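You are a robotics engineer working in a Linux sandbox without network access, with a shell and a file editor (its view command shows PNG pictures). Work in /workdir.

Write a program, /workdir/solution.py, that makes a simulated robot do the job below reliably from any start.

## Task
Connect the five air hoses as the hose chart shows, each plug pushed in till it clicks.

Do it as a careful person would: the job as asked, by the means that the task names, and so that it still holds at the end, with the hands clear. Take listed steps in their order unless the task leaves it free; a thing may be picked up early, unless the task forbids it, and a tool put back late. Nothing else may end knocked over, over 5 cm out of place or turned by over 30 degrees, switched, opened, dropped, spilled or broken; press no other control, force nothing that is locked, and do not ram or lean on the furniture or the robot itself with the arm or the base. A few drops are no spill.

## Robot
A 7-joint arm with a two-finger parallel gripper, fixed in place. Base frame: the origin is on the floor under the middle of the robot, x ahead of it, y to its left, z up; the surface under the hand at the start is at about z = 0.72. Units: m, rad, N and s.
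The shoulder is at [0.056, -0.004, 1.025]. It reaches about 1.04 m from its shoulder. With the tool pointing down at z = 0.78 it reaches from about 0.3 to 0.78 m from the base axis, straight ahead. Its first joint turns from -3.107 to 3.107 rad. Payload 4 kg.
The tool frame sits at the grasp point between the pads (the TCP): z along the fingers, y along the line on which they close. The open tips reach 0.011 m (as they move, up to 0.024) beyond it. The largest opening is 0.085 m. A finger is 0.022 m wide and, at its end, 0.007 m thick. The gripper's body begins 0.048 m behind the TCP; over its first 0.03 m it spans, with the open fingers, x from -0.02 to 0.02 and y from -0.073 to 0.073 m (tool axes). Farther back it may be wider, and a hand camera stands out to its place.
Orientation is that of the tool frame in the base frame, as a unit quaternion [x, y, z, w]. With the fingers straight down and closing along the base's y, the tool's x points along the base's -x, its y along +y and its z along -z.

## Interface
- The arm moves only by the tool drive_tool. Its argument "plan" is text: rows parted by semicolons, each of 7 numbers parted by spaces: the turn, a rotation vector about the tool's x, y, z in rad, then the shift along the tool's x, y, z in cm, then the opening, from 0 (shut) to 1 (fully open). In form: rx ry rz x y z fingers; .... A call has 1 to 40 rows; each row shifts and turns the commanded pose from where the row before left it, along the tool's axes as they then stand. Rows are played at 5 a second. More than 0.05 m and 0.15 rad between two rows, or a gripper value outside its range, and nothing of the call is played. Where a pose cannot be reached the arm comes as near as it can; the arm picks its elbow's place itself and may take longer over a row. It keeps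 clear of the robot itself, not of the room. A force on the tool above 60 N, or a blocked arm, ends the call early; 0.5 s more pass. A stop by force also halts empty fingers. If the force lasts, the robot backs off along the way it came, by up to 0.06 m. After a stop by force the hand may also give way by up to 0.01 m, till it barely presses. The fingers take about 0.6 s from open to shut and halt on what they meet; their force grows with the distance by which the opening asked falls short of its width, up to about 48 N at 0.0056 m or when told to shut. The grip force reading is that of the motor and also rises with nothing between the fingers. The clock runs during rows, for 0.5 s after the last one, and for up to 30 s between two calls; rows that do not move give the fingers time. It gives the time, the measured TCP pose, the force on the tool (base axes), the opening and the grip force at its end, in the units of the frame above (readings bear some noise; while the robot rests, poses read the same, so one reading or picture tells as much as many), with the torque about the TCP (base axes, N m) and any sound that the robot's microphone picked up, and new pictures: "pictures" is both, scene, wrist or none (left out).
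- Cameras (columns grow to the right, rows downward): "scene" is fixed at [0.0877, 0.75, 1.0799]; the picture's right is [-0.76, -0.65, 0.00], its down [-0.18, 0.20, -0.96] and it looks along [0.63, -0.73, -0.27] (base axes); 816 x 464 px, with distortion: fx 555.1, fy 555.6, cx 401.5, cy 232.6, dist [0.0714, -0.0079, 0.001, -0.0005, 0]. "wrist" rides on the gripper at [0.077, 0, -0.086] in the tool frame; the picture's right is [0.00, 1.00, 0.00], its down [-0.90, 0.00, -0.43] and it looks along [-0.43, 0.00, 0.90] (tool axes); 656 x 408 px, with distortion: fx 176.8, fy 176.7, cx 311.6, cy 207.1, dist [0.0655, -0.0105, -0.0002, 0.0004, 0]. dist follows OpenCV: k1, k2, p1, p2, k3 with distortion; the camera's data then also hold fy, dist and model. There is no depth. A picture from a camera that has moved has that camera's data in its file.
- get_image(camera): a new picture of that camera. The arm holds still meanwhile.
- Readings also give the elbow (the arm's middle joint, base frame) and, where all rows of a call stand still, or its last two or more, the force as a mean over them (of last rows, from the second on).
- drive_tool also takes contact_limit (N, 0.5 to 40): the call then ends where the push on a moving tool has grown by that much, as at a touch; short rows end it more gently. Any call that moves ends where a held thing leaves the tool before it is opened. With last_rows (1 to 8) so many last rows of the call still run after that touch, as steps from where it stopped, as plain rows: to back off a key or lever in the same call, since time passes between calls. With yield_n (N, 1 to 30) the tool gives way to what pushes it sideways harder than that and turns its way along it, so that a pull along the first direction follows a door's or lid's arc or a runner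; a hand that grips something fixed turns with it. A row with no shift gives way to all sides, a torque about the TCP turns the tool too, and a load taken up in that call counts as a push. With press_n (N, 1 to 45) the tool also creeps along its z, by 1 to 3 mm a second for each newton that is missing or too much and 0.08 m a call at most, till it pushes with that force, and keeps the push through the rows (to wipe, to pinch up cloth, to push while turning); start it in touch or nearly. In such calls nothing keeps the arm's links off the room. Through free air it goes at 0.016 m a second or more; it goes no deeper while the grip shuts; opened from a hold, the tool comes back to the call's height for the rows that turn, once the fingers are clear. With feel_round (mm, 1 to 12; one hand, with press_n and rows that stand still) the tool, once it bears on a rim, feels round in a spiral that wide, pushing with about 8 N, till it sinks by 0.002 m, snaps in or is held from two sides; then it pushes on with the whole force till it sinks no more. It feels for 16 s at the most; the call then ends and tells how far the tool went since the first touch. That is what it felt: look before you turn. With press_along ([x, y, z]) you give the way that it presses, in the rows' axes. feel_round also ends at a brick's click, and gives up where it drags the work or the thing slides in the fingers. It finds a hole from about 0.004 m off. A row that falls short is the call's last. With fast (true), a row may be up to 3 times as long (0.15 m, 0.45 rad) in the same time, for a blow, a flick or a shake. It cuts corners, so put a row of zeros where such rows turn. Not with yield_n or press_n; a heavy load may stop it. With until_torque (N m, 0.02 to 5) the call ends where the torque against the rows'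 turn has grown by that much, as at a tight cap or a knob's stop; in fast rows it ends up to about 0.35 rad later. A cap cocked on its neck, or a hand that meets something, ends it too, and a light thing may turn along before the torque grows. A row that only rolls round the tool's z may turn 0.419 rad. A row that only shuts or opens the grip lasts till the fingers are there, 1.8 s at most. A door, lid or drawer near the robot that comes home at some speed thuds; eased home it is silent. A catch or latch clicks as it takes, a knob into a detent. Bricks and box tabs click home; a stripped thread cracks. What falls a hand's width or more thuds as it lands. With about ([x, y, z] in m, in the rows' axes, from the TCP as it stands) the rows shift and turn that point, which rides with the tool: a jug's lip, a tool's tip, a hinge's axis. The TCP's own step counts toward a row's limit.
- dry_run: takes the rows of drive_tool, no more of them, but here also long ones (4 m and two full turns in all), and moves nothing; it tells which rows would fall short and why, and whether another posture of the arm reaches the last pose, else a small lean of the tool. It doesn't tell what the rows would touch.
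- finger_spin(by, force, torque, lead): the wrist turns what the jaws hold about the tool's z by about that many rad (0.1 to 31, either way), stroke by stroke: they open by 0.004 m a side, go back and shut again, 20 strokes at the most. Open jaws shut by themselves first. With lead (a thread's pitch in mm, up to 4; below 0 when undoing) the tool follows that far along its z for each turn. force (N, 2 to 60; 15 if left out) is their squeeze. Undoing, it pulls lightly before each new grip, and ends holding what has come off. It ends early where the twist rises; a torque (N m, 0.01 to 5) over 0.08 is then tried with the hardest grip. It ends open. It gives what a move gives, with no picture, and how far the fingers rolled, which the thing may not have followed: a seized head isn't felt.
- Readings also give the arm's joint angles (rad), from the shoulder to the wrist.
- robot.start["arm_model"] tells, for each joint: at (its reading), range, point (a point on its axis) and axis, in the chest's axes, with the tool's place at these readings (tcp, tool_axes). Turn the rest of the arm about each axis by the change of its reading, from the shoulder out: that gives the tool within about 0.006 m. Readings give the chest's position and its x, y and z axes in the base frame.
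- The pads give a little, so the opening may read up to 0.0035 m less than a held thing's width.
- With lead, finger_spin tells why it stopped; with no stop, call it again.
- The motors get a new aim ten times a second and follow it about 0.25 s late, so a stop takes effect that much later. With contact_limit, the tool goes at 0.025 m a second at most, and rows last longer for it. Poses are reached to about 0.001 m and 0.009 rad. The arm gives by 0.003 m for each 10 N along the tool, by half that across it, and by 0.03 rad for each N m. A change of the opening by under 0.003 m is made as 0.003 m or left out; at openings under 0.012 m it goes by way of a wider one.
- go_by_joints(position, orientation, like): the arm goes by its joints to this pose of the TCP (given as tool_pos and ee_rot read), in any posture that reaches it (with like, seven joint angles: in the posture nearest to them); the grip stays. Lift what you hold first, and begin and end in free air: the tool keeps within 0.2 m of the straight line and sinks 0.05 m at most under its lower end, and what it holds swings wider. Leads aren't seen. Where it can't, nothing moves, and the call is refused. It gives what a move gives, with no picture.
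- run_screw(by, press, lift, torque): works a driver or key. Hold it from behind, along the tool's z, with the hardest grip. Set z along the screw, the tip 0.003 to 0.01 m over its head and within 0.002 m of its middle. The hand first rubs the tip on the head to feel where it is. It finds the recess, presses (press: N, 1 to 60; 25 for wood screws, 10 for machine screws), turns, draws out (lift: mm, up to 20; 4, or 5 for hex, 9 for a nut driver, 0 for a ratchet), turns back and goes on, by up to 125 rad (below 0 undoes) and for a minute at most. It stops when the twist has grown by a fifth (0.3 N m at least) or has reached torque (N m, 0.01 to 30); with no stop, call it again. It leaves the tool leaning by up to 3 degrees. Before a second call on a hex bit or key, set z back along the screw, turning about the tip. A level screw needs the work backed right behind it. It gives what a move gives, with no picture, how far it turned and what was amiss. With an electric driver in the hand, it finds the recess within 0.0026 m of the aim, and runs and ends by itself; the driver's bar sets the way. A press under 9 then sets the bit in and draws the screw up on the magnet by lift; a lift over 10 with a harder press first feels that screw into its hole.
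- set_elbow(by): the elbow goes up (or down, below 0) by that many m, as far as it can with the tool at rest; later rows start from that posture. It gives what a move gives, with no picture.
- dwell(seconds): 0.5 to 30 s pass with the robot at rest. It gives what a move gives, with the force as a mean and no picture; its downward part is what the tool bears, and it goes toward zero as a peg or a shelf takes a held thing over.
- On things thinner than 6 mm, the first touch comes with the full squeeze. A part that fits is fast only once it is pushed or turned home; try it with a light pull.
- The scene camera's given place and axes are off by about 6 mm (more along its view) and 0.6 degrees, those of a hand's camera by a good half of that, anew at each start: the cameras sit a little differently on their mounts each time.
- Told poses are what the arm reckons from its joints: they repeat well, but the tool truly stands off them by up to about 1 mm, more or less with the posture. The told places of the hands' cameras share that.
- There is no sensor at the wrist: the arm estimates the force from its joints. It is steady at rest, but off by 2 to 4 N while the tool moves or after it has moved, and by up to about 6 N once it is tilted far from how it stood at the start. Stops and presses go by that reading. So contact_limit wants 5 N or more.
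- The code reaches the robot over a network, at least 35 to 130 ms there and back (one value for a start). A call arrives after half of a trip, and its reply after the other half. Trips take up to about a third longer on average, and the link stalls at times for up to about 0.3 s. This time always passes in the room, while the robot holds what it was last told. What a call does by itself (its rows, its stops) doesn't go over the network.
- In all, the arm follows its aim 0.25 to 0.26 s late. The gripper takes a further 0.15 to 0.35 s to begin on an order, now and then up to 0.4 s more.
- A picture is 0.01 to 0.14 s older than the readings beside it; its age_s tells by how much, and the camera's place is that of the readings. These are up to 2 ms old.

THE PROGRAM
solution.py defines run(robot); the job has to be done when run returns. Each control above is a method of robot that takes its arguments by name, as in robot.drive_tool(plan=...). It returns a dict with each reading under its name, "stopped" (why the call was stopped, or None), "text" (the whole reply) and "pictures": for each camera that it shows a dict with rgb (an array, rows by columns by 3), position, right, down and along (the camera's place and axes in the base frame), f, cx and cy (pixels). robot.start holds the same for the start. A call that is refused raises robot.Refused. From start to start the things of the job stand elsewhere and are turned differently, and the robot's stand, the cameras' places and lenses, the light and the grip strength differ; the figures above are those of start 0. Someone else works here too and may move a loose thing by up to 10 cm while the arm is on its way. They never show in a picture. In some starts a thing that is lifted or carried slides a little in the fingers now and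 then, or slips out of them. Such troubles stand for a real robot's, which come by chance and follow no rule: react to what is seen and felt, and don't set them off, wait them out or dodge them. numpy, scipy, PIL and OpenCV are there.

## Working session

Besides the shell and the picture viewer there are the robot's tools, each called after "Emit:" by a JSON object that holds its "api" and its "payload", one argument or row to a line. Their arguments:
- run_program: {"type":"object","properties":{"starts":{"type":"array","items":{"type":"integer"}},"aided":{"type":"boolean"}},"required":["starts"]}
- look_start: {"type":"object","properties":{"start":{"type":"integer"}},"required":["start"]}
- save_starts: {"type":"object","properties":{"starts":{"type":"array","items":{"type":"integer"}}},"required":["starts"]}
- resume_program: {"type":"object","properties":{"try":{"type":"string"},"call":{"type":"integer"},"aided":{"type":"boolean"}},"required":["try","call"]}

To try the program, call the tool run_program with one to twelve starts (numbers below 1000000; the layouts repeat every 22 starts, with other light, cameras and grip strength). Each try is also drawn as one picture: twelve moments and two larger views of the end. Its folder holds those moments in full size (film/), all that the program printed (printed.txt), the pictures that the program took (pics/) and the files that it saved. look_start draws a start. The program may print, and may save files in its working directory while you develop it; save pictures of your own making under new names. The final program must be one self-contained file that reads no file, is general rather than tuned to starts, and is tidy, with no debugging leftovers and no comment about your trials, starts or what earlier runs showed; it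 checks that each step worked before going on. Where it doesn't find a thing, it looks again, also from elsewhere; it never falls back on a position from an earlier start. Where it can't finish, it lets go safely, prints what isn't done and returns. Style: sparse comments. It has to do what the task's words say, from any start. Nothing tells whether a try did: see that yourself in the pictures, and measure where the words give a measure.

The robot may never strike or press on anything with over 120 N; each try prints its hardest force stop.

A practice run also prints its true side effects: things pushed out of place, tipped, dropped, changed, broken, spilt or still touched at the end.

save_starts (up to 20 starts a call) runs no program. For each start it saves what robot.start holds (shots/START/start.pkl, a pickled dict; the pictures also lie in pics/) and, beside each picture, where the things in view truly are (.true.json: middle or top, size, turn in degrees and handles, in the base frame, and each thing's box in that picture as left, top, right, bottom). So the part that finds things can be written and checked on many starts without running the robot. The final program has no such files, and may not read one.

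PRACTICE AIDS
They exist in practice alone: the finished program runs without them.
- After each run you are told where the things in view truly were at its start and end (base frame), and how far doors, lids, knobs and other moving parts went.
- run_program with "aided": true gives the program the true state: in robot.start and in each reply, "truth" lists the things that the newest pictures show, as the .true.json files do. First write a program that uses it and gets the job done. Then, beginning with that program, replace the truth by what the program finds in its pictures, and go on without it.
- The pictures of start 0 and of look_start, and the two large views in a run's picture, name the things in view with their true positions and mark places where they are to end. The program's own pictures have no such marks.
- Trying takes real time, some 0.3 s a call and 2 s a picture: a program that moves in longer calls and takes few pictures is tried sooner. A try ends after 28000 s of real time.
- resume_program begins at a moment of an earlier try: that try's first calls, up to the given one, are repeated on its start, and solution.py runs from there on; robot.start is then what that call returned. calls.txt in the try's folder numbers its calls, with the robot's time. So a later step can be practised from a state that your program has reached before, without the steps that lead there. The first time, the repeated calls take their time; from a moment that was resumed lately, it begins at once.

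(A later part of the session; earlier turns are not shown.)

View /workdir/v/a.png

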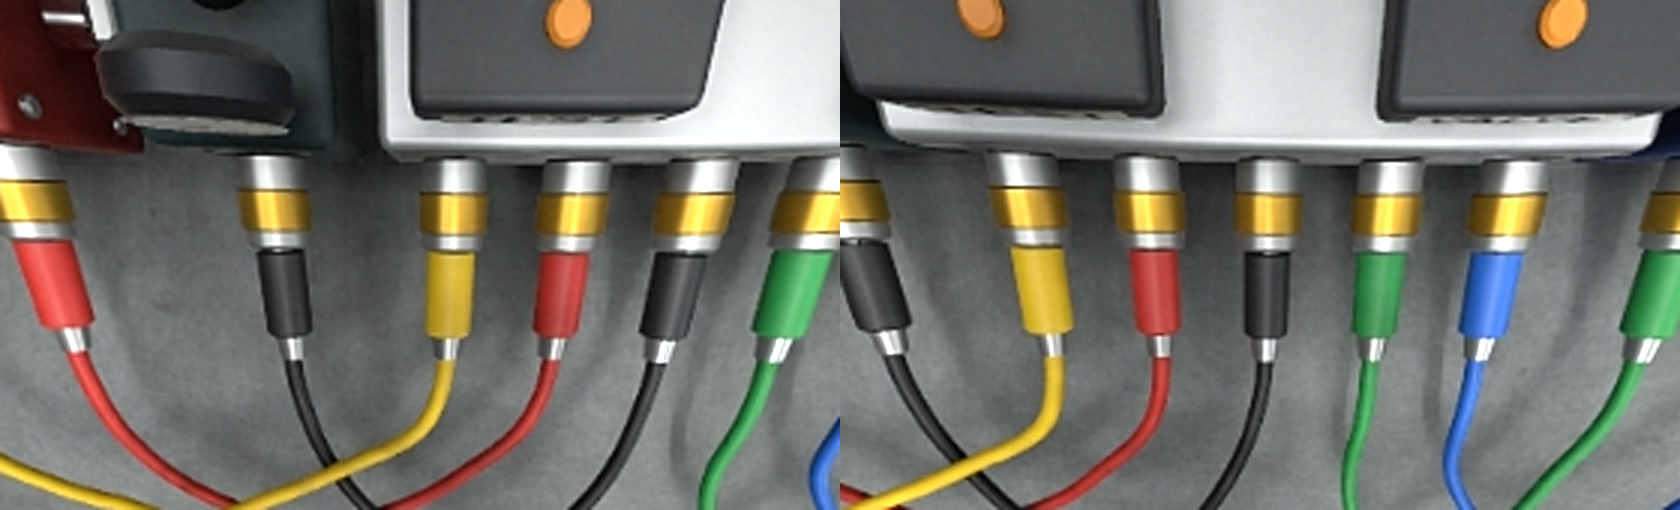

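View /workdir/runs/028_start5024/film.png

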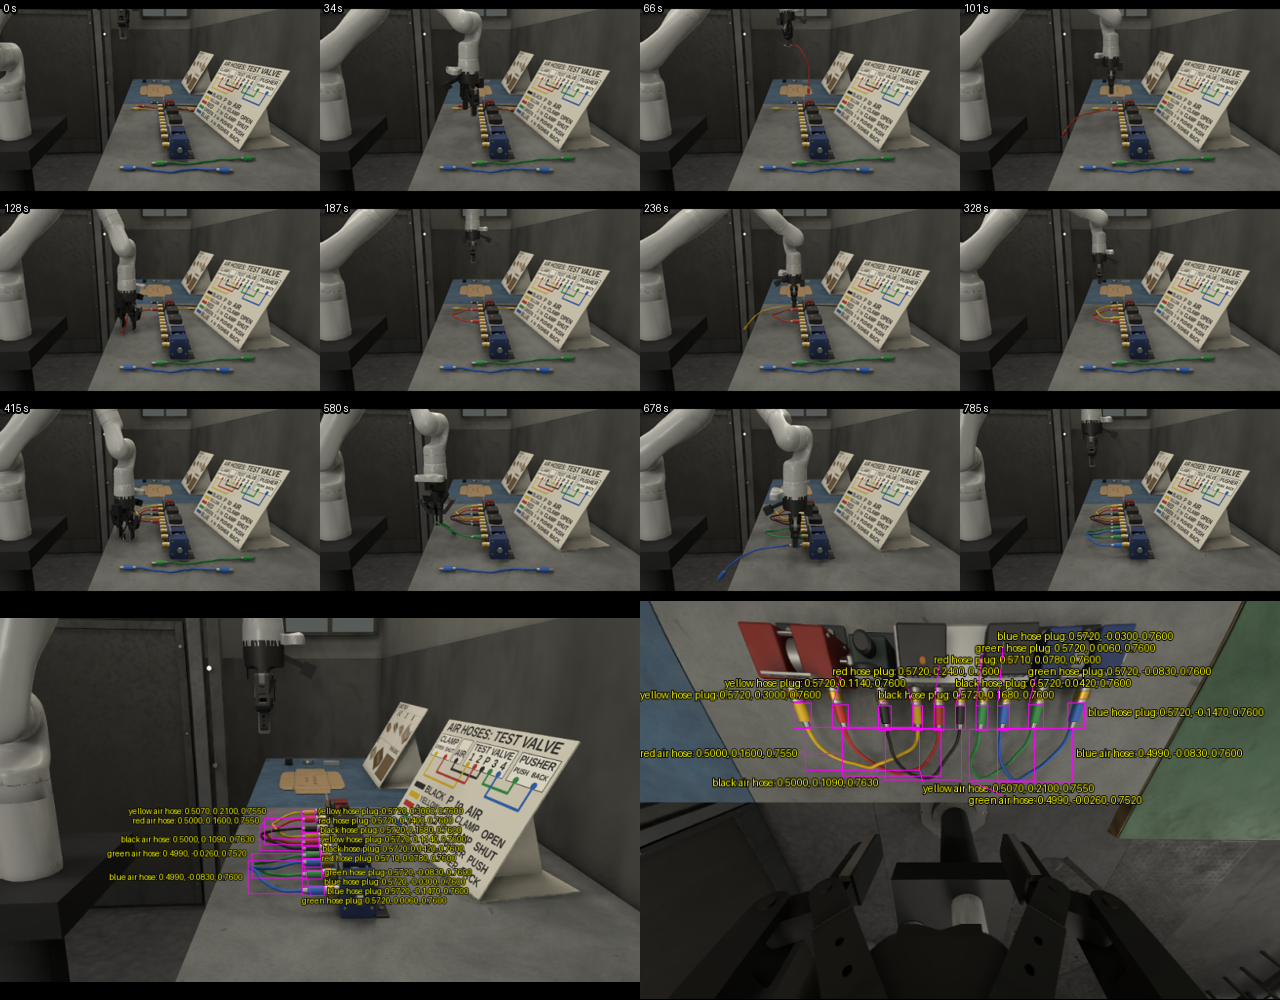

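Emit:
{"api": "run_program", "payload": {
  "starts": [5028,5029,5030,5031,5032,5033,5034,5035,5036,5037],
  "aided": false
}}

```text
start 5028: the program ran to its end; ended at 721 s after 290 calls; force stops 0; side effects: none; picture: runs/029_start5028/film.png
truly, at the start (base frame, m): black air hose middle [0.215, 0.628, 0.724]; black hose plug middle [0.098, 0.552, 0.727], turned -57.0 degrees; black hose plug middle [0.33, 0.705, 0.727], turned 123.0 degrees; yellow air hose middle [0.203, 0.518, 0.724]; yellow hose plug middle [0.103, 0.408, 0.727], turned -42.0 degrees; yellow hose plug middle [0.303, 0.627, 0.727], turned 138.0 degrees; red air hose middle [0.155, 0.556, 0.724]; red hose plug middle [0.038, 0.465, 0.727], turned -52.0 degrees; red hose plug middle [0.273, 0.647, 0.727], turned 128.0 degrees; green air hose middle [0.675, 0.119, 0.727]; green hose plug middle [0.541, 0.081, 0.728], turned -73.0 degrees; green hose plug middle [0.808, 0.16, 0.728], turned 109.0 degrees; blue air hose middle [0.621, 0.058, 0.724]; blue hose plug middle [0.556, -0.064, 0.727], turned -28.0 degrees; blue hose plug middle [0.683, 0.182, 0.727], turned 152.0 degrees; hose chart middle [0.589, 0.537, 0.853], turned -57.0 degrees
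truly, at the end (base frame, m): black air hose middle [0.31, 0.256, 0.762]; black hose plug middle [0.41, 0.257, 0.76], turned 134.0 degrees; black hose plug middle [0.321, 0.347, 0.76], turned 135.0 degrees; yellow air hose middle [0.245, 0.331, 0.752]; yellow hose plug middle [0.228, 0.44, 0.76], turned 136.0 degrees; yellow hose plug middle [0.358, 0.308, 0.76], turned 133.0 degrees; red air hose middle [0.272, 0.295, 0.757]; red hose plug middle [0.271, 0.397, 0.76], turned 136.0 degrees; red hose plug middle [0.385, 0.283, 0.76], turned 134.0 degrees; green air hose middle [0.407, 0.155, 0.753]; green hose plug middle [0.498, 0.169, 0.76], turned 135.0 degrees; green hose plug middle [0.436, 0.232, 0.76], turned 132.0 degrees; blue air hose middle [0.447, 0.117, 0.762]; blue hose plug middle [0.543, 0.123, 0.76], turned 134.0 degrees; blue hose plug middle [0.461, 0.207, 0.76], turned 137.0 degrees
truly, parts that move: card tray right inner wall turns from 90 (shut) to 0 (open) degrees: 0 at the start, 0 to 0 on the way, 0 at the end

start 5029: the program ran to its end; ended at 824 s after 336 calls; force stops 0; side effects: none; picture: runs/029_start5029/film.png
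truly, at the start (base frame, m): black air hose middle [0.259, 0.583, 0.727]; black hose plug middle [0.13, 0.535, 0.727], turned -72.0 degrees; black hose plug middle [0.382, 0.647, 0.728], turned 120.0 degrees; yellow air hose middle [0.363, 0.555, 0.724]; yellow hose plug middle [0.251, 0.459, 0.727], turned -52.0 degrees; yellow hose plug middle [0.47, 0.659, 0.727], turned 137.0 degrees; red air hose middle [0.229, 0.553, 0.724]; red hose plug middle [0.149, 0.428, 0.727], turned -34.0 degrees; red hose plug middle [0.312, 0.675, 0.727], turned 144.0 degrees; green air hose middle [0.741, 0.052, 0.724]; green hose plug middle [0.643, -0.046, 0.727], turned -45.0 degrees; green hose plug middle [0.838, 0.151, 0.727], turned 135.0 degrees; blue air hose middle [0.739, 0.114, 0.724]; blue hose plug middle [0.638, 0.018, 0.727], turned -46.0 degrees; blue hose plug middle [0.838, 0.21, 0.727], turned 134.0 degrees; hose chart middle [0.613, 0.377, 0.853], turned -41.0 degrees
truly, at the end (base frame, m): black air hose middle [0.349, 0.216, 0.756]; black hose plug middle [0.445, 0.222, 0.76], turned -46.0 degrees; black hose plug middle [0.356, 0.31, 0.76], turned 137.0 degrees; yellow air hose middle [0.282, 0.294, 0.763]; yellow hose plug middle [0.263, 0.403, 0.76], turned 136.0 degrees; yellow hose plug middle [0.395, 0.273, 0.76], turned 135.0 degrees; red air hose middle [0.309, 0.259, 0.751]; red hose plug middle [0.42, 0.248, 0.76], turned 134.0 degrees; red hose plug middle [0.306, 0.361, 0.76], turned 137.0 degrees; green air hose middle [0.443, 0.117, 0.757]; green hose plug middle [0.534, 0.134, 0.76], turned 135.0 degrees; green hose plug middle [0.471, 0.197, 0.76], turned 136.0 degrees; blue air hose middle [0.483, 0.081, 0.757]; blue hose plug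 middle [0.579, 0.089, 0.76], turned 134.0 degrees; blue hose plug middle [0.497, 0.171, 0.76], turned 135.0 degrees; hose chart middle [0.613, 0.377, 0.853], turned -41.0 degrees
truly, parts that move: card tray right inner wall turns from 90 (shut) to 0 (open) degrees: 0 at the start, 0 to 0 on the way, 0 at the end; card tray right wall top turns from 90 (shut) to 0 (open) degrees: 0 at the start, 0 to 0 on the way, 0 at the end; card tray right outer wall turns from 90 (shut) to 0 (open) degrees: 0 at the start, 0 to 0 on the way, 0 at the end; card tray right front ear turns from 90 (shut) to 0 (open) degrees: 0 at the start, 0 to 0 on the way, 0 at the end
Setback with the red hose: the plug got away

start 5030: the program ran to its end; ended at 741 s after 296 calls; force stops 0; side effects: none; picture: runs/029_start5030/film.png
truly, at the start (base frame, m): black air hose middle [0.069, 0.741, 0.724]; black hose plug middle [-0.033, 0.647, 0.727], turned -47.0 degrees; black hose plug middle [0.169, 0.836, 0.727], turned 133.0 degrees; yellow air hose middle [0.174, 0.685, 0.724]; yellow hose plug middle [0.081, 0.569, 0.727], turned -39.0 degrees; yellow hose plug middle [0.267, 0.801, 0.727], turned 141.0 degrees; red air hose middle [0.11, 0.704, 0.724]; red hose plug middle [0.007, 0.598, 0.727], turned -44.0 degrees; red hose plug middle [0.214, 0.811, 0.727], turned 136.0 degrees; green air hose middle [0.576, 0.296, 0.724]; green hose plug middle [0.472, 0.204, 0.727], turned -49.0 degrees; green hose plug middle [0.68, 0.388, 0.727], turned 131.0 degrees; blue air hose middle [0.546, 0.204, 0.724]; blue hose plug middle [0.457, 0.097, 0.727], turned -40.0 degrees; blue hose plug middle [0.633, 0.311, 0.727], turned 140.0 degrees
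truly, at the end (base frame, m): black air hose middle [0.241, 0.395, 0.763]; black hose plug middle [0.251, 0.488, 0.76], turned 136.0 degrees; black hose plug middle [0.34, 0.399, 0.76], turned 134.0 degrees; yellow air hose middle [0.175, 0.472, 0.751]; yellow hose plug middle [0.158, 0.581, 0.76], turned 136.0 degrees; yellow hose plug middle [0.288, 0.45, 0.76], turned 133.0 degrees; red air hose middle [0.201, 0.433, 0.757]; red hose plug middle [0.2, 0.538, 0.76], turned 136.0 degrees; red hose plug middle [0.313, 0.424, 0.76], turned 133.0 degrees; green air hose middle [0.336, 0.299, 0.752]; green hose plug middle [0.428, 0.311, 0.76], turned 134.0 degrees; green hose plug middle [0.365, 0.374, 0.76], turned 133.0 degrees; blue air hose middle [0.377, 0.258, 0.761]; blue hose plug middle [0.473, 0.266, 0.76], turned 134.0 degrees; blue hose plug middle [0.39, 0.348, 0.76], turned 137.0 degrees; hose chart middle [0.493, 0.578, 0.853], turned -37.0 degrees
truly, parts that move: card tray right inner wall turns from 90 (shut) to 0 (open) degrees: 0 at the start, 0 to 0 on the way, 0 at the end; card tray right wall top turns from 90 (shut) to 0 (open) degrees: 0 at the start, 0 to 0 on the way, 0 at the end; card tray right front ear turns from 90 (shut) to 0 (open) degrees: 0 at the start, 0 to 0 on the way, 0 at the end; card tray right outer wall turns from 90 (shut) to 0 (open) degrees: 0 at the start, 0 to 0 on the way, 0 at the end

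start 5031: the program ran to its end; ended at 711 s after 291 calls; force stops 0; side effects: none; picture: runs/029_start5031/film.png
truly, at the start (base frame, m): black air hose middle [0.131, 0.708, 0.724]; black hose plug middle [0.036, 0.606, 0.727], turned -42.0 degrees; black hose plug middle [0.223, 0.811, 0.727], turned 138.0 degrees; yellow air hose middle [0.208, 0.627, 0.724]; yellow hose plug middle [0.098, 0.528, 0.727], turned -48.0 degrees; yellow hose plug middle [0.32, 0.725, 0.727], turned 132.0 degrees; red air hose middle [0.222, 0.722, 0.724]; red hose plug middle [0.109, 0.625, 0.727], turned -49.0 degrees; red hose plug middle [0.335, 0.818, 0.727], turned 131.0 degrees; green air hose middle [0.698, 0.192, 0.724]; green hose plug middle [0.594, 0.1, 0.727], turned -49.0 degrees; green hose plug middle [0.802, 0.283, 0.727], turned 131.0 degrees; blue air hose middle [0.625, 0.191, 0.724]; blue hose plug middle [0.532, 0.088, 0.727], turned -42.0 degrees; blue hose plug middle [0.716, 0.296, 0.727], turned 138.0 degrees; hose chart middle [0.571, 0.599, 0.853], turned -40.0 degrees
truly, at the end (base frame, m): black air hose middle [0.312, 0.394, 0.762]; black hose plug middle [0.322, 0.488, 0.76], turned 136.0 degrees; black hose plug middle [0.41, 0.399, 0.76], turned 134.0 degrees; yellow air hose middle [0.245, 0.472, 0.752]; yellow hose plug middle [0.228, 0.581, 0.76], turned 136.0 degrees; yellow hose plug middle [0.358, 0.45, 0.76], turned 133.0 degrees; red air hose middle [0.273, 0.433, 0.756]; red hose plug middle [0.271, 0.539, 0.76], turned 136.0 degrees; red hose plug middle [0.384, 0.424, 0.76], turned 134.0 degrees; green air hose middle [0.408, 0.294, 0.757]; green hose plug middle [0.499, 0.311, 0.76], turned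 135.0 degrees; green hose plug middle [0.435, 0.373, 0.76], turned 135.0 degrees; blue air hose middle [0.448, 0.258, 0.756]; blue hose plug middle [0.544, 0.265, 0.76], turned 135.0 degrees; blue hose plug middle [0.461, 0.347, 0.76], turned 134.0 degrees; hose chart middle [0.571, 0.599, 0.853], turned -40.0 degrees
truly, parts that move: card tray right inner wall turns from 90 (shut) to 0 (open) degrees: 0 at the start, 0 to 0 on the way, 0 at the end

start 5032: the program ran to its end; ended at 728 s after 294 calls; force stops 0; side effects: none; picture: runs/029_start5032/film.png
truly, at the start (base frame, m): black air hose middle [0.074, 0.595, 0.724]; black hose plug middle [-0.019, 0.492, 0.727], turned -42.0 degrees; black hose plug middle [0.165, 0.698, 0.727], turned 138.0 degrees; yellow air hose middle [0.258, 0.599, 0.724]; yellow hose plug middle [0.143, 0.506, 0.727], turned -51.0 degrees; yellow hose plug middle [0.375, 0.691, 0.727], turned 129.0 degrees; red air hose middle [0.168, 0.633, 0.724]; red hose plug middle [0.063, 0.529, 0.727], turned -45.0 degrees; red hose plug middle [0.273, 0.738, 0.727], turned 135.0 degrees; green air hose middle [0.694, 0.122, 0.724]; green hose plug middle [0.58, 0.042, 0.727], turned -55.0 degrees; green hose plug middle [0.807, 0.202, 0.727], turned 125.0 degrees; blue air hose middle [0.593, 0.116, 0.724]; blue hose plug middle [0.482, 0.033, 0.727], turned -53.0 degrees; blue hose plug middle [0.702, 0.201, 0.727], turned 127.0 degrees; hose chart middle [0.575, 0.475, 0.853], turned -30.0 degrees
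truly, at the end (base frame, m): black air hose middle [0.276, 0.288, 0.762]; black hose plug middle [0.286, 0.382, 0.76], turned 136.0 degrees; black hose plug middle [0.374, 0.292, 0.76], turned 135.0 degrees; yellow air hose middle [0.21, 0.366, 0.752]; yellow hose plug middle [0.192, 0.474, 0.76], turned 136.0 degrees; yellow hose plug middle [0.324, 0.344, 0.76], turned 134.0 degrees; red air hose middle [0.237, 0.327, 0.757]; red hose plug middle [0.234, 0.432, 0.76], turned 136.0 degrees; red hose plug middle [0.349, 0.318, 0.76], turned 134.0 degrees; green air hose middle [0.373, 0.188, 0.756]; green hose plug middle [0.463, 0.204, 0.76], turned 135.0 degrees; green hose plug middle [0.401, 0.268, 0.76], turned 135.0 degrees; blue air hose middle [0.413, 0.152, 0.756]; blue hose plug middle [0.509, 0.16, 0.76], turned 135.0 degrees; blue hose plug middle [0.426, 0.242, 0.76], turned 133.0 degrees; hose chart middle [0.575, 0.475, 0.853], turned -30.0 degrees
truly, parts that move: card tray right inner wall turns from 90 (shut) to 0 (open) degrees: 0 at the start, 0 to 0 on the way, 0 at the end; card tray right wall top turns from 90 (shut) to 0 (open) degrees: 0 at the start, 0 to 0 on the way, 0 at the end; card tray right front ear turns from 90 (shut) to 0 (open) degrees: 0 at the start, 0 to 0 on the way, 0 at the end

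start 5033: the program ran to its end; ended at 756 s after 307 calls; force stops 0; side effects: none; picture: runs/029_start5033/film.png
truly, at the start (base frame, m): black air hose middle [0.218, 0.604, 0.726]; black hose plug middle [0.113, 0.516, 0.728], turned -56.0 degrees; black hose plug middle [0.31, 0.707, 0.727], turned 142.0 degrees; yellow air hose middle [0.165, 0.547, 0.726]; yellow hose plug middle [0.045, 0.46, 0.727], turned -51.0 degrees; yellow hose plug middle [0.291, 0.626, 0.728], turned 122.0 degrees; red air hose middle [0.115, 0.584, 0.724]; red hose plug middle [0.001, 0.489, 0.727], turned -50.0 degrees; red hose plug middle [0.229, 0.68, 0.727], turned 130.0 degrees; green air hose middle [0.652, 0.195, 0.732]; green hose plug middle [0.525, 0.14, 0.727], turned 110.0 degrees; green hose plug middle [0.779, 0.251, 0.727], turned -62.0 degrees; blue air hose middle [0.581, 0.101, 0.724]; blue hose plug middle [0.491, -0.004, 0.727], turned -42.0 degrees; blue hose plug middle [0.663, 0.212, 0.727], turned 144.0 degrees; card tray right inner wall middle [-0.058, 0.749, 0.721], turned to 0.0 degrees (shut 90.0, open 0.0)
truly, at the end (base frame, m): black air hose middle [0.283, 0.283, 0.764]; black hose plug middle [0.286, 0.382, 0.76], turned -46.0 degrees; black hose plug middle [0.375, 0.293, 0.76], turned -46.0 degrees; yellow air hose middle [0.21, 0.365, 0.756]; yellow hose plug middle [0.193, 0.475, 0.76], turned 136.0 degrees; yellow hose plug middle [0.324, 0.344, 0.76], turned 134.0 degrees; red air hose middle [0.239, 0.325, 0.756]; red hose plug middle [0.235, 0.433, 0.76], turned 136.0 degrees; red hose plug middle [0.349, 0.318, 0.76], turned 134.0 degrees; green air hose middle [0.373, 0.19, 0.757]; green hose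 plug middle [0.463, 0.205, 0.76], turned -45.0 degrees; green hose plug middle [0.4, 0.267, 0.76], turned 136.0 degrees; blue air hose middle [0.412, 0.152, 0.76]; blue hose plug middle [0.508, 0.159, 0.76], turned 134.0 degrees; blue hose plug middle [0.425, 0.241, 0.76], turned 135.0 degrees; hose chart middle [0.535, 0.538, 0.853], turned -27.0 degrees
truly, parts that move: card tray right inner wall turns from 90 (shut) to 0 (open) degrees: 0 at the start, 0 to 0 on the way, 0 at the end; card tray right wall top turns from 90 (shut) to 0 (open) degrees: 0 at the start, 0 to 0 on the way, 0 at the end

start 5034: the program ran to its end; ended at 749 s after 295 calls; force stops 0; side effects: none; picture: runs/029_start5034/film.png
truly, at the start (base frame, m): black air hose middle [0.121, 0.728, 0.724]; black hose plug middle [0.025, 0.628, 0.727], turned -43.0 degrees; black hose plug middle [0.216, 0.829, 0.727], turned 136.0 degrees; yellow air hose middle [0.172, 0.638, 0.726]; yellow hose plug middle [0.057, 0.545, 0.728], turned -54.0 degrees; yellow hose plug middle [0.272, 0.748, 0.728], turned 143.0 degrees; red air hose middle [0.115, 0.582, 0.724]; red hose plug middle [0.031, 0.459, 0.727], turned -32.0 degrees; red hose plug middle [0.204, 0.701, 0.727], turned 142.0 degrees; green air hose middle [0.602, 0.112, 0.724]; green hose plug middle [0.517, 0.002, 0.727], turned -37.0 degrees; green hose plug middle [0.686, 0.222, 0.727], turned 142.0 degrees; blue air hose middle [0.613, 0.208, 0.724]; blue hose plug middle [0.49, 0.145, 0.727], turned -62.0 degrees; blue hose plug middle [0.735, 0.274, 0.727], turned 118.0 degrees
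truly, at the end (base frame, m): black air hose middle [0.241, 0.324, 0.762]; black hose plug middle [0.251, 0.417, 0.76], turned 136.0 degrees; black hose plug middle [0.34, 0.328, 0.76], turned 134.0 degrees; yellow air hose middle [0.174, 0.401, 0.752]; yellow hose plug middle [0.157, 0.51, 0.76], turned 137.0 degrees; yellow hose plug middle [0.288, 0.38, 0.76], turned 133.0 degrees; red air hose middle [0.203, 0.363, 0.756]; red hose plug middle [0.2, 0.468, 0.76], turned 136.0 degrees; red hose plug middle [0.314, 0.354, 0.76], turned 134.0 degrees; green air hose middle [0.337, 0.222, 0.757]; green hose plug middle [0.427, 0.239, 0.76], turned 135.0 degrees; green hose plug middle [0.365, 0.302, 0.76], turned 136.0 degrees; blue air hose middle [0.376, 0.187, 0.757]; blue hose plug middle [0.472, 0.194, 0.76], turned 134.0 degrees; blue hose plug middle [0.391, 0.277, 0.76], turned 135.0 degrees
truly, parts that move: card tray right inner wall turns from 90 (shut) to 0 (open) degrees: 0 at the start, 0 to 0 on the way, 0 at the end; card tray right wall top turns from 90 (shut) to 0 (open) degrees: 0 at the start, 0 to 0 on the way, 0 at the end

start 5035: the program ran to its end; ended at 728 s after 293 calls; force stops 0; side effects: none; picture: runs/029_start5035/film.png
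truly, at the start (base frame, m): black air hose middle [0.294, 0.662, 0.724]; black hose plug middle [0.189, 0.572, 0.727], turned -49.0 degrees; black hose plug middle [0.397, 0.754, 0.727], turned 131.0 degrees; yellow air hose middle [0.382, 0.592, 0.724]; yellow hose plug middle [0.281, 0.483, 0.727], turned -43.0 degrees; yellow hose plug middle [0.484, 0.7, 0.727], turned 137.0 degrees; red air hose middle [0.421, 0.687, 0.724]; red hose plug middle [0.318, 0.58, 0.727], turned -44.0 degrees; red hose plug middle [0.523, 0.795, 0.727], turned 136.0 degrees; green air hose middle [0.802, 0.12, 0.724]; green hose plug middle [0.708, 0.019, 0.727], turned -43.0 degrees; blue air hose middle [0.704, 0.18, 0.724]; blue hose plug middle [0.581, 0.116, 0.727], turned -62.0 degrees
truly, at the end (base frame, m): black air hose middle [0.452, 0.327, 0.761]; black hose plug middle [0.552, 0.329, 0.76], turned 134.0 degrees; black hose plug middle [0.463, 0.417, 0.76], turned 135.0 degrees; yellow air hose middle [0.387, 0.401, 0.751]; yellow hose plug middle [0.369, 0.51, 0.76], turned 136.0 degrees; yellow hose plug middle [0.501, 0.38, 0.76], turned 134.0 degrees; red air hose middle [0.414, 0.364, 0.756]; red hose plug middle [0.525, 0.353, 0.76], turned 134.0 degrees; red hose plug middle [0.412, 0.468, 0.76], turned 136.0 degrees; green air hose middle [0.55, 0.223, 0.756]; green hose plug middle [0.64, 0.24, 0.76], turned 135.0 degrees; green hose plug middle [0.577, 0.303, 0.76], turned 135.0 degrees; blue air hose middle [0.589, 0.187, 0.757]; blue hose plug middle [0.684, 0.194, 0.76], turned 134.0 degrees; blue hose plug middle [0.603, 0.277, 0.76], turned 134.0 degrees
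truly, parts that move: card tray right inner wall turns from 90 (shut) to 0 (open) degrees: 0 at the start, 0 to 0 on the way, 0 at the end; card tray right wall top turns from 90 (shut) to 0 (open) degrees: 0 at the start, 0 to 0 on the way, 0 at the end; card tray right outer wall turns from 90 (shut) to 0 (open) degrees: 0 at the start, 0 to 0 on the way, 0 at the end; card tray right front ear turns from 90 (shut) to 0 (open) degrees: 0 at the start, 0 to 0 on the way, 0 at the end

start 5036: the program ran to its end; ended at 756 s after 298 calls; force stops 0; side effects: none; picture: runs/029_start5036/film.png
truly, at the start (base frame, m): black air hose middle [0.507, 0.413, 0.724]; black hose plug middle [0.369, 0.427, 0.727], turned -95.0 degrees; black hose plug middle [0.645, 0.402, 0.727], turned 85.0 degrees; yellow air hose middle [0.491, 0.28, 0.724]; yellow hose plug middle [0.346, 0.312, 0.727], turned -102.0 degrees; yellow hose plug middle [0.634, 0.24, 0.727], turned 73.0 degrees; red air hose middle [0.52, 0.366, 0.724]; red hose plug middle [0.371, 0.372, 0.727], turned -92.0 degrees; red hose plug middle [0.668, 0.361, 0.727], turned 88.0 degrees; green air hose middle [0.487, -0.343, 0.724]; green hose plug middle [0.349, -0.344, 0.727], turned -90.0 degrees; green hose plug middle [0.626, -0.342, 0.727], turned 90.0 degrees; blue air hose middle [0.435, -0.184, 0.724]; blue hose plug middle [0.299, -0.214, 0.727], turned -73.0 degrees; blue hose plug middle [0.572, -0.174, 0.727], turned 89.0 degrees; hose chart middle [0.727, -0.104, 0.853], turned -90.0 degrees
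truly, at the end (base frame, m): black air hose middle [0.349, 0.059, 0.762]; black hose plug middle [0.421, 0.118, 0.76], turned 91.0 degrees; black hose plug middle [0.422, -0.008, 0.76], turned 89.0 degrees; yellow air hose middle [0.356, 0.16, 0.752]; yellow hose plug middle [0.421, 0.249, 0.76], turned 92.0 degrees; yellow hose plug middle [0.422, 0.064, 0.76], turned 90.0 degrees; red air hose middle [0.349, 0.113, 0.757]; red hose plug middle [0.422, 0.19, 0.76], turned 91.0 degrees; red hose plug middle [0.421, 0.028, 0.76], turned 89.0 degrees; green air hose middle [0.347, -0.081, 0.756]; green hose plug middle [0.422, -0.133, 0.76], turned 90.0 degrees; green hose plug middle [0.422, -0.044, 0.76], turned 89.0 degrees; blue air hose middle [0.349, -0.134, 0.756]; blue hose plug middle [0.422, -0.197, 0.76], turned 89.0 degrees; blue hose plug middle [0.422, -0.08, 0.76], turned 89.0 degrees
truly, parts that move: card tray right inner wall turns from 90 (shut) to 0 (open) degrees: 0 at the start, 0 to 0 on the way, 0 at the end

start 5037: the program ran to its end; ended at 738 s after 295 calls; force stops 0; side effects: none; picture: runs/029_start5037/film.png
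truly, at the start (base frame, m): black air hose middle [0.697, 0.419, 0.724]; black hose plug middle [0.579, 0.49, 0.727], turned -125.0 degrees; black hose plug middle [0.825, 0.368, 0.727], turned 71.0 degrees; yellow air hose middle [0.643, 0.411, 0.727]; yellow hose plug middle [0.504, 0.358, 0.728], turned -68.0 degrees; yellow hose plug middle [0.784, 0.457, 0.727], turned 108.0 degrees; red air hose middle [0.595, 0.327, 0.724]; red hose plug middle [0.447, 0.324, 0.727], turned -89.0 degrees; red hose plug middle [0.744, 0.33, 0.727], turned 91.0 degrees; green air hose middle [0.597, -0.324, 0.724]; green hose plug middle [0.459, -0.318, 0.727], turned -93.0 degrees; green hose plug middle [0.736, -0.33, 0.727], turned 87.0 degrees; blue air hose middle [0.575, -0.169, 0.724]; blue hose plug middle [0.441, -0.132, 0.727], turned -105.0 degrees; blue hose plug middle [0.709, -0.203, 0.727], turned 75.0 degrees
truly, at the end (base frame, m): black air hose middle [0.499, 0.109, 0.762]; black hose plug middle [0.572, 0.168, 0.76], turned 91.0 degrees; black hose plug middle [0.572, 0.042, 0.76], turned 90.0 degrees; yellow air hose middle [0.507, 0.209, 0.755]; yellow hose plug middle [0.572, 0.3, 0.76], turned 91.0 degrees; yellow hose plug middle [0.572, 0.114, 0.76], turned 90.0 degrees; red air hose middle [0.5, 0.16, 0.755]; red hose plug middle [0.572, 0.24, 0.76], turned 91.0 degrees; red hose plug middle [0.572, 0.078, 0.76], turned 89.0 degrees; green air hose middle [0.497, -0.031, 0.756]; green hose plug middle [0.572, -0.083, 0.76], turned 90.0 degrees; green hose plug middle [0.572, 0.006, 0.76], turned 90.0 degrees; blue air hose middle [0.499, -0.084, 0.756]; blue hose plug middle [0.572, -0.147, 0.76], turned 89.0 degrees; blue hose plug middle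 [0.572, -0.03, 0.76], turned 89.0 degrees
truly, parts that move: card tray right inner wall turns from 90 (shut) to 0 (open) degrees: 0 at the start, 0 to 0 on the way, 0 at the end
```

```bash
cd /workdir && python3 - <<'EOF'
import cv2, numpy as np, glob
tiles=[]
for d in sorted(glob.glob('runs/028_start*')+glob.glob('runs/029_start*')):
    fs=sorted(glob.glob(d+'/pics/*_wrist.png'))
    parts=[cv2.imread(f) for f in (fs[-5],fs[-3],fs[-2])]
    t=np.hstack([parts[0][100:205,190:400],parts[1][100:205,200:400],parts[2][100:205,230:420]])
    t=np.clip(t*(110/np.median(t)),0,255).astype(np.uint8)
    cv2.putText(t,d[-4:],(2,100),0,0.5,(255,255,255),2); tiles.append(t)
tiles+=[0*tiles[0]]*2
cv2.imwrite('v/a.png',np.vstack([np.hstack(tiles[k:k+3]) for k in range(0,24,3)]))
print([f.split('/')[-1][:3] for f in sorted(glob.glob('runs/029_start5029/pics/*wrist.png'))])
EOF
md5sum solution.py final.py runs/029_start5029/solution.py runs/028_start5016/solution.py
```

```text
['000', '001', '008', '009', '011', '012', '013', '015', '017', '018', '019', '021', '022', '024', '025', '030', '037', '039', '040', '072', '086', '090', '091', '092', '093', '095', '096', '097', '110', '114', '117', '121', '134', '136', '137', '140', '146', '160', '173', '176', '179', '193', '194', '195', '199', '203', '204', '205', '209', '214', '229', '241', '244', '247', '250', '254', '266', '268', '269', '272', '277', '290', '302', '305', '309', '312', '324', '326', '327', '330', '335', '348', '360', '363', '366', '369', '382', '383', '384', '385', '386', '387']
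7ac8fed52c1e373a34cb9b7911c12826  solution.py
7ac8fed52c1e373a34cb9b7911c12826  final.py
7ac8fed52c1e373a34cb9b7911c12826  runs/029_start5029/solution.py
7ac8fed52c1e373a34cb9b7911c12826  runs/028_start5016/solution.py
```

View /workdir/v/a.png

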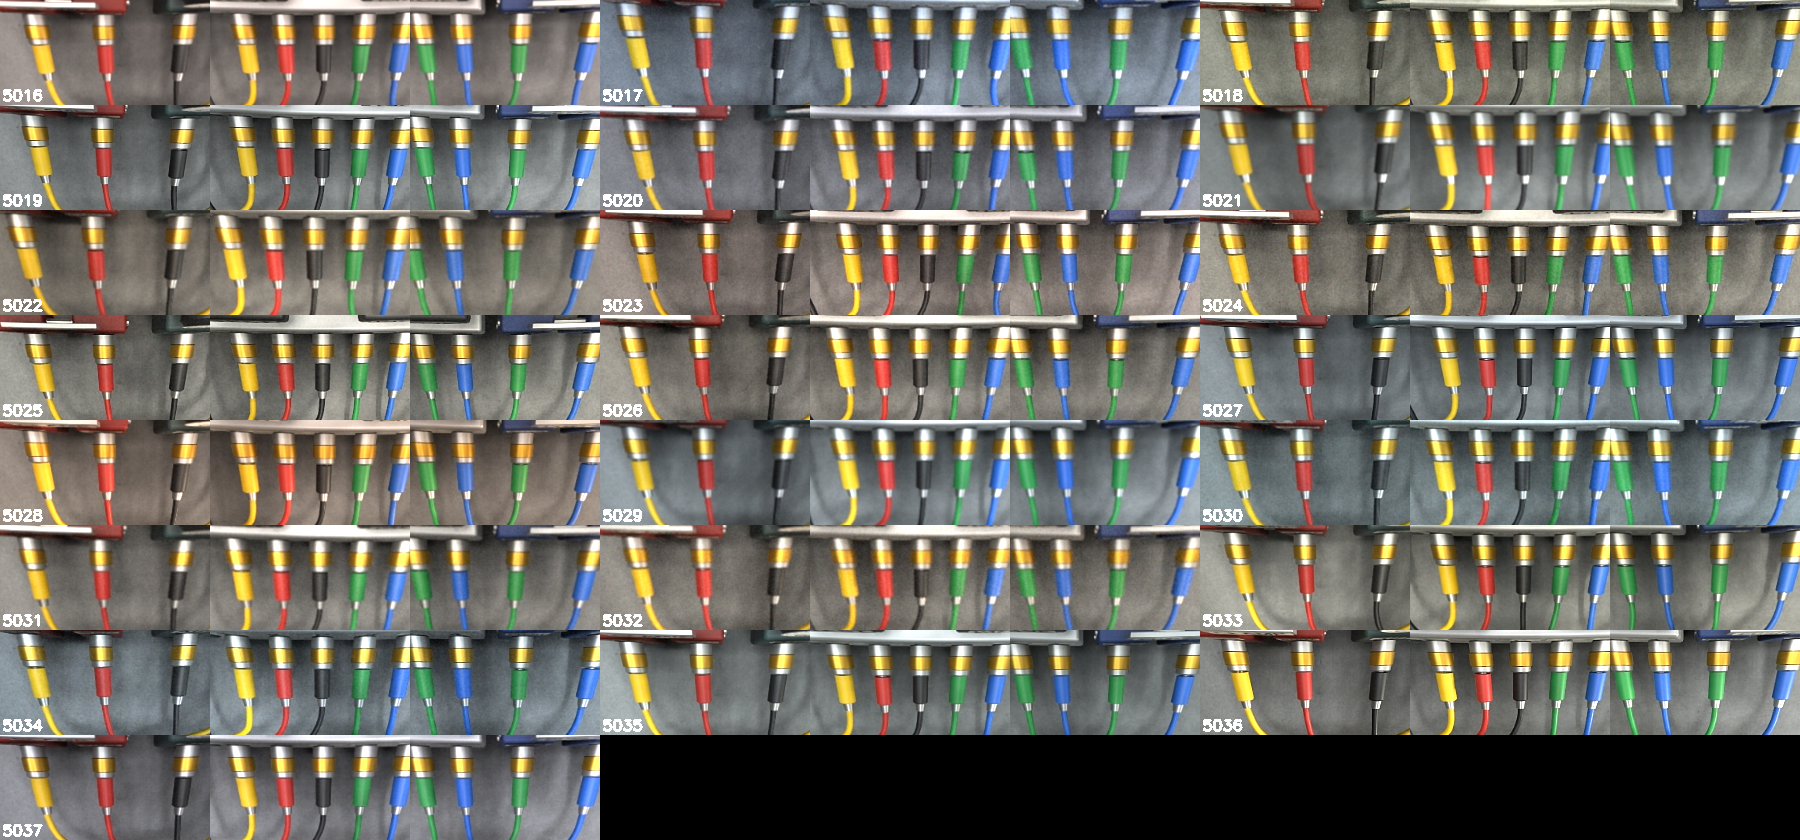

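```bash
cd /workdir && python3 - <<'EOF'
import cv2, numpy as np
ims=[]
for k in ('072','086','090','091','097','110'):
    im=cv2.imread(f'runs/029_start5029/pics/{k}_wrist.png'); im=np.clip(im*1.4,0,255).astype(np.uint8)
    cv2.putText(im,k,(5,22),0,0.8,(255,255,255),2); ims.append(im)
cv2.imwrite('v/a.png',np.vstack([np.hstack(ims[:3]),np.hstack(ims[3:])]))
EOF
```

```text
(no output)
```

View /workdir/v/a.png

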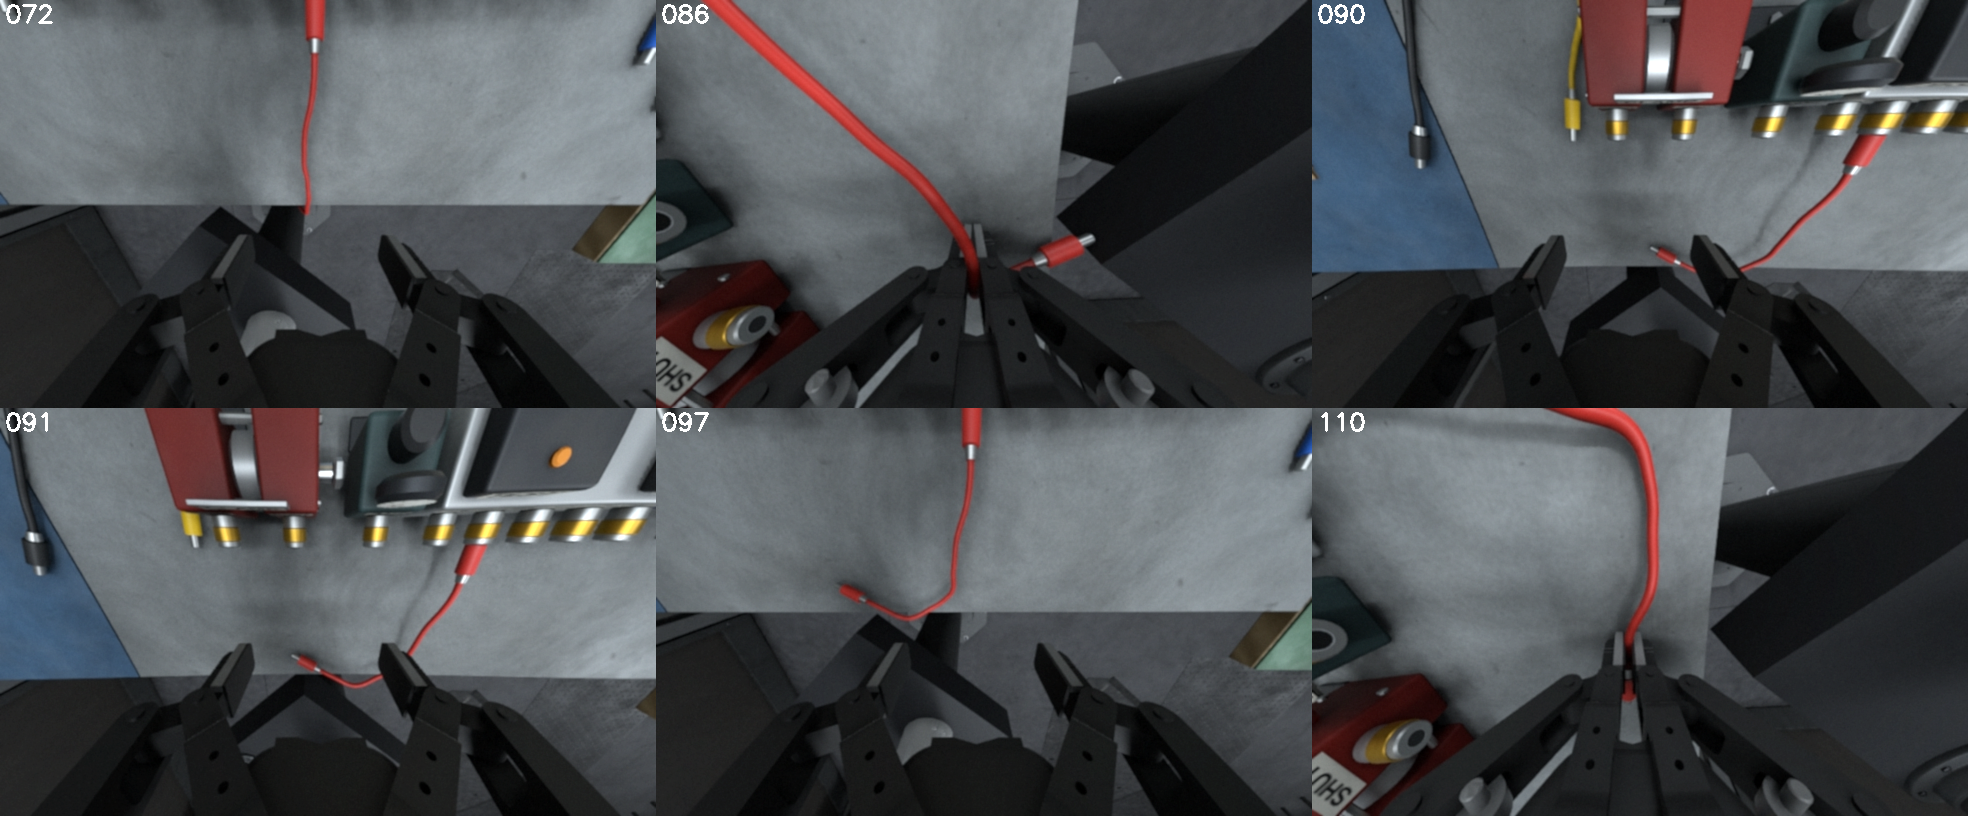

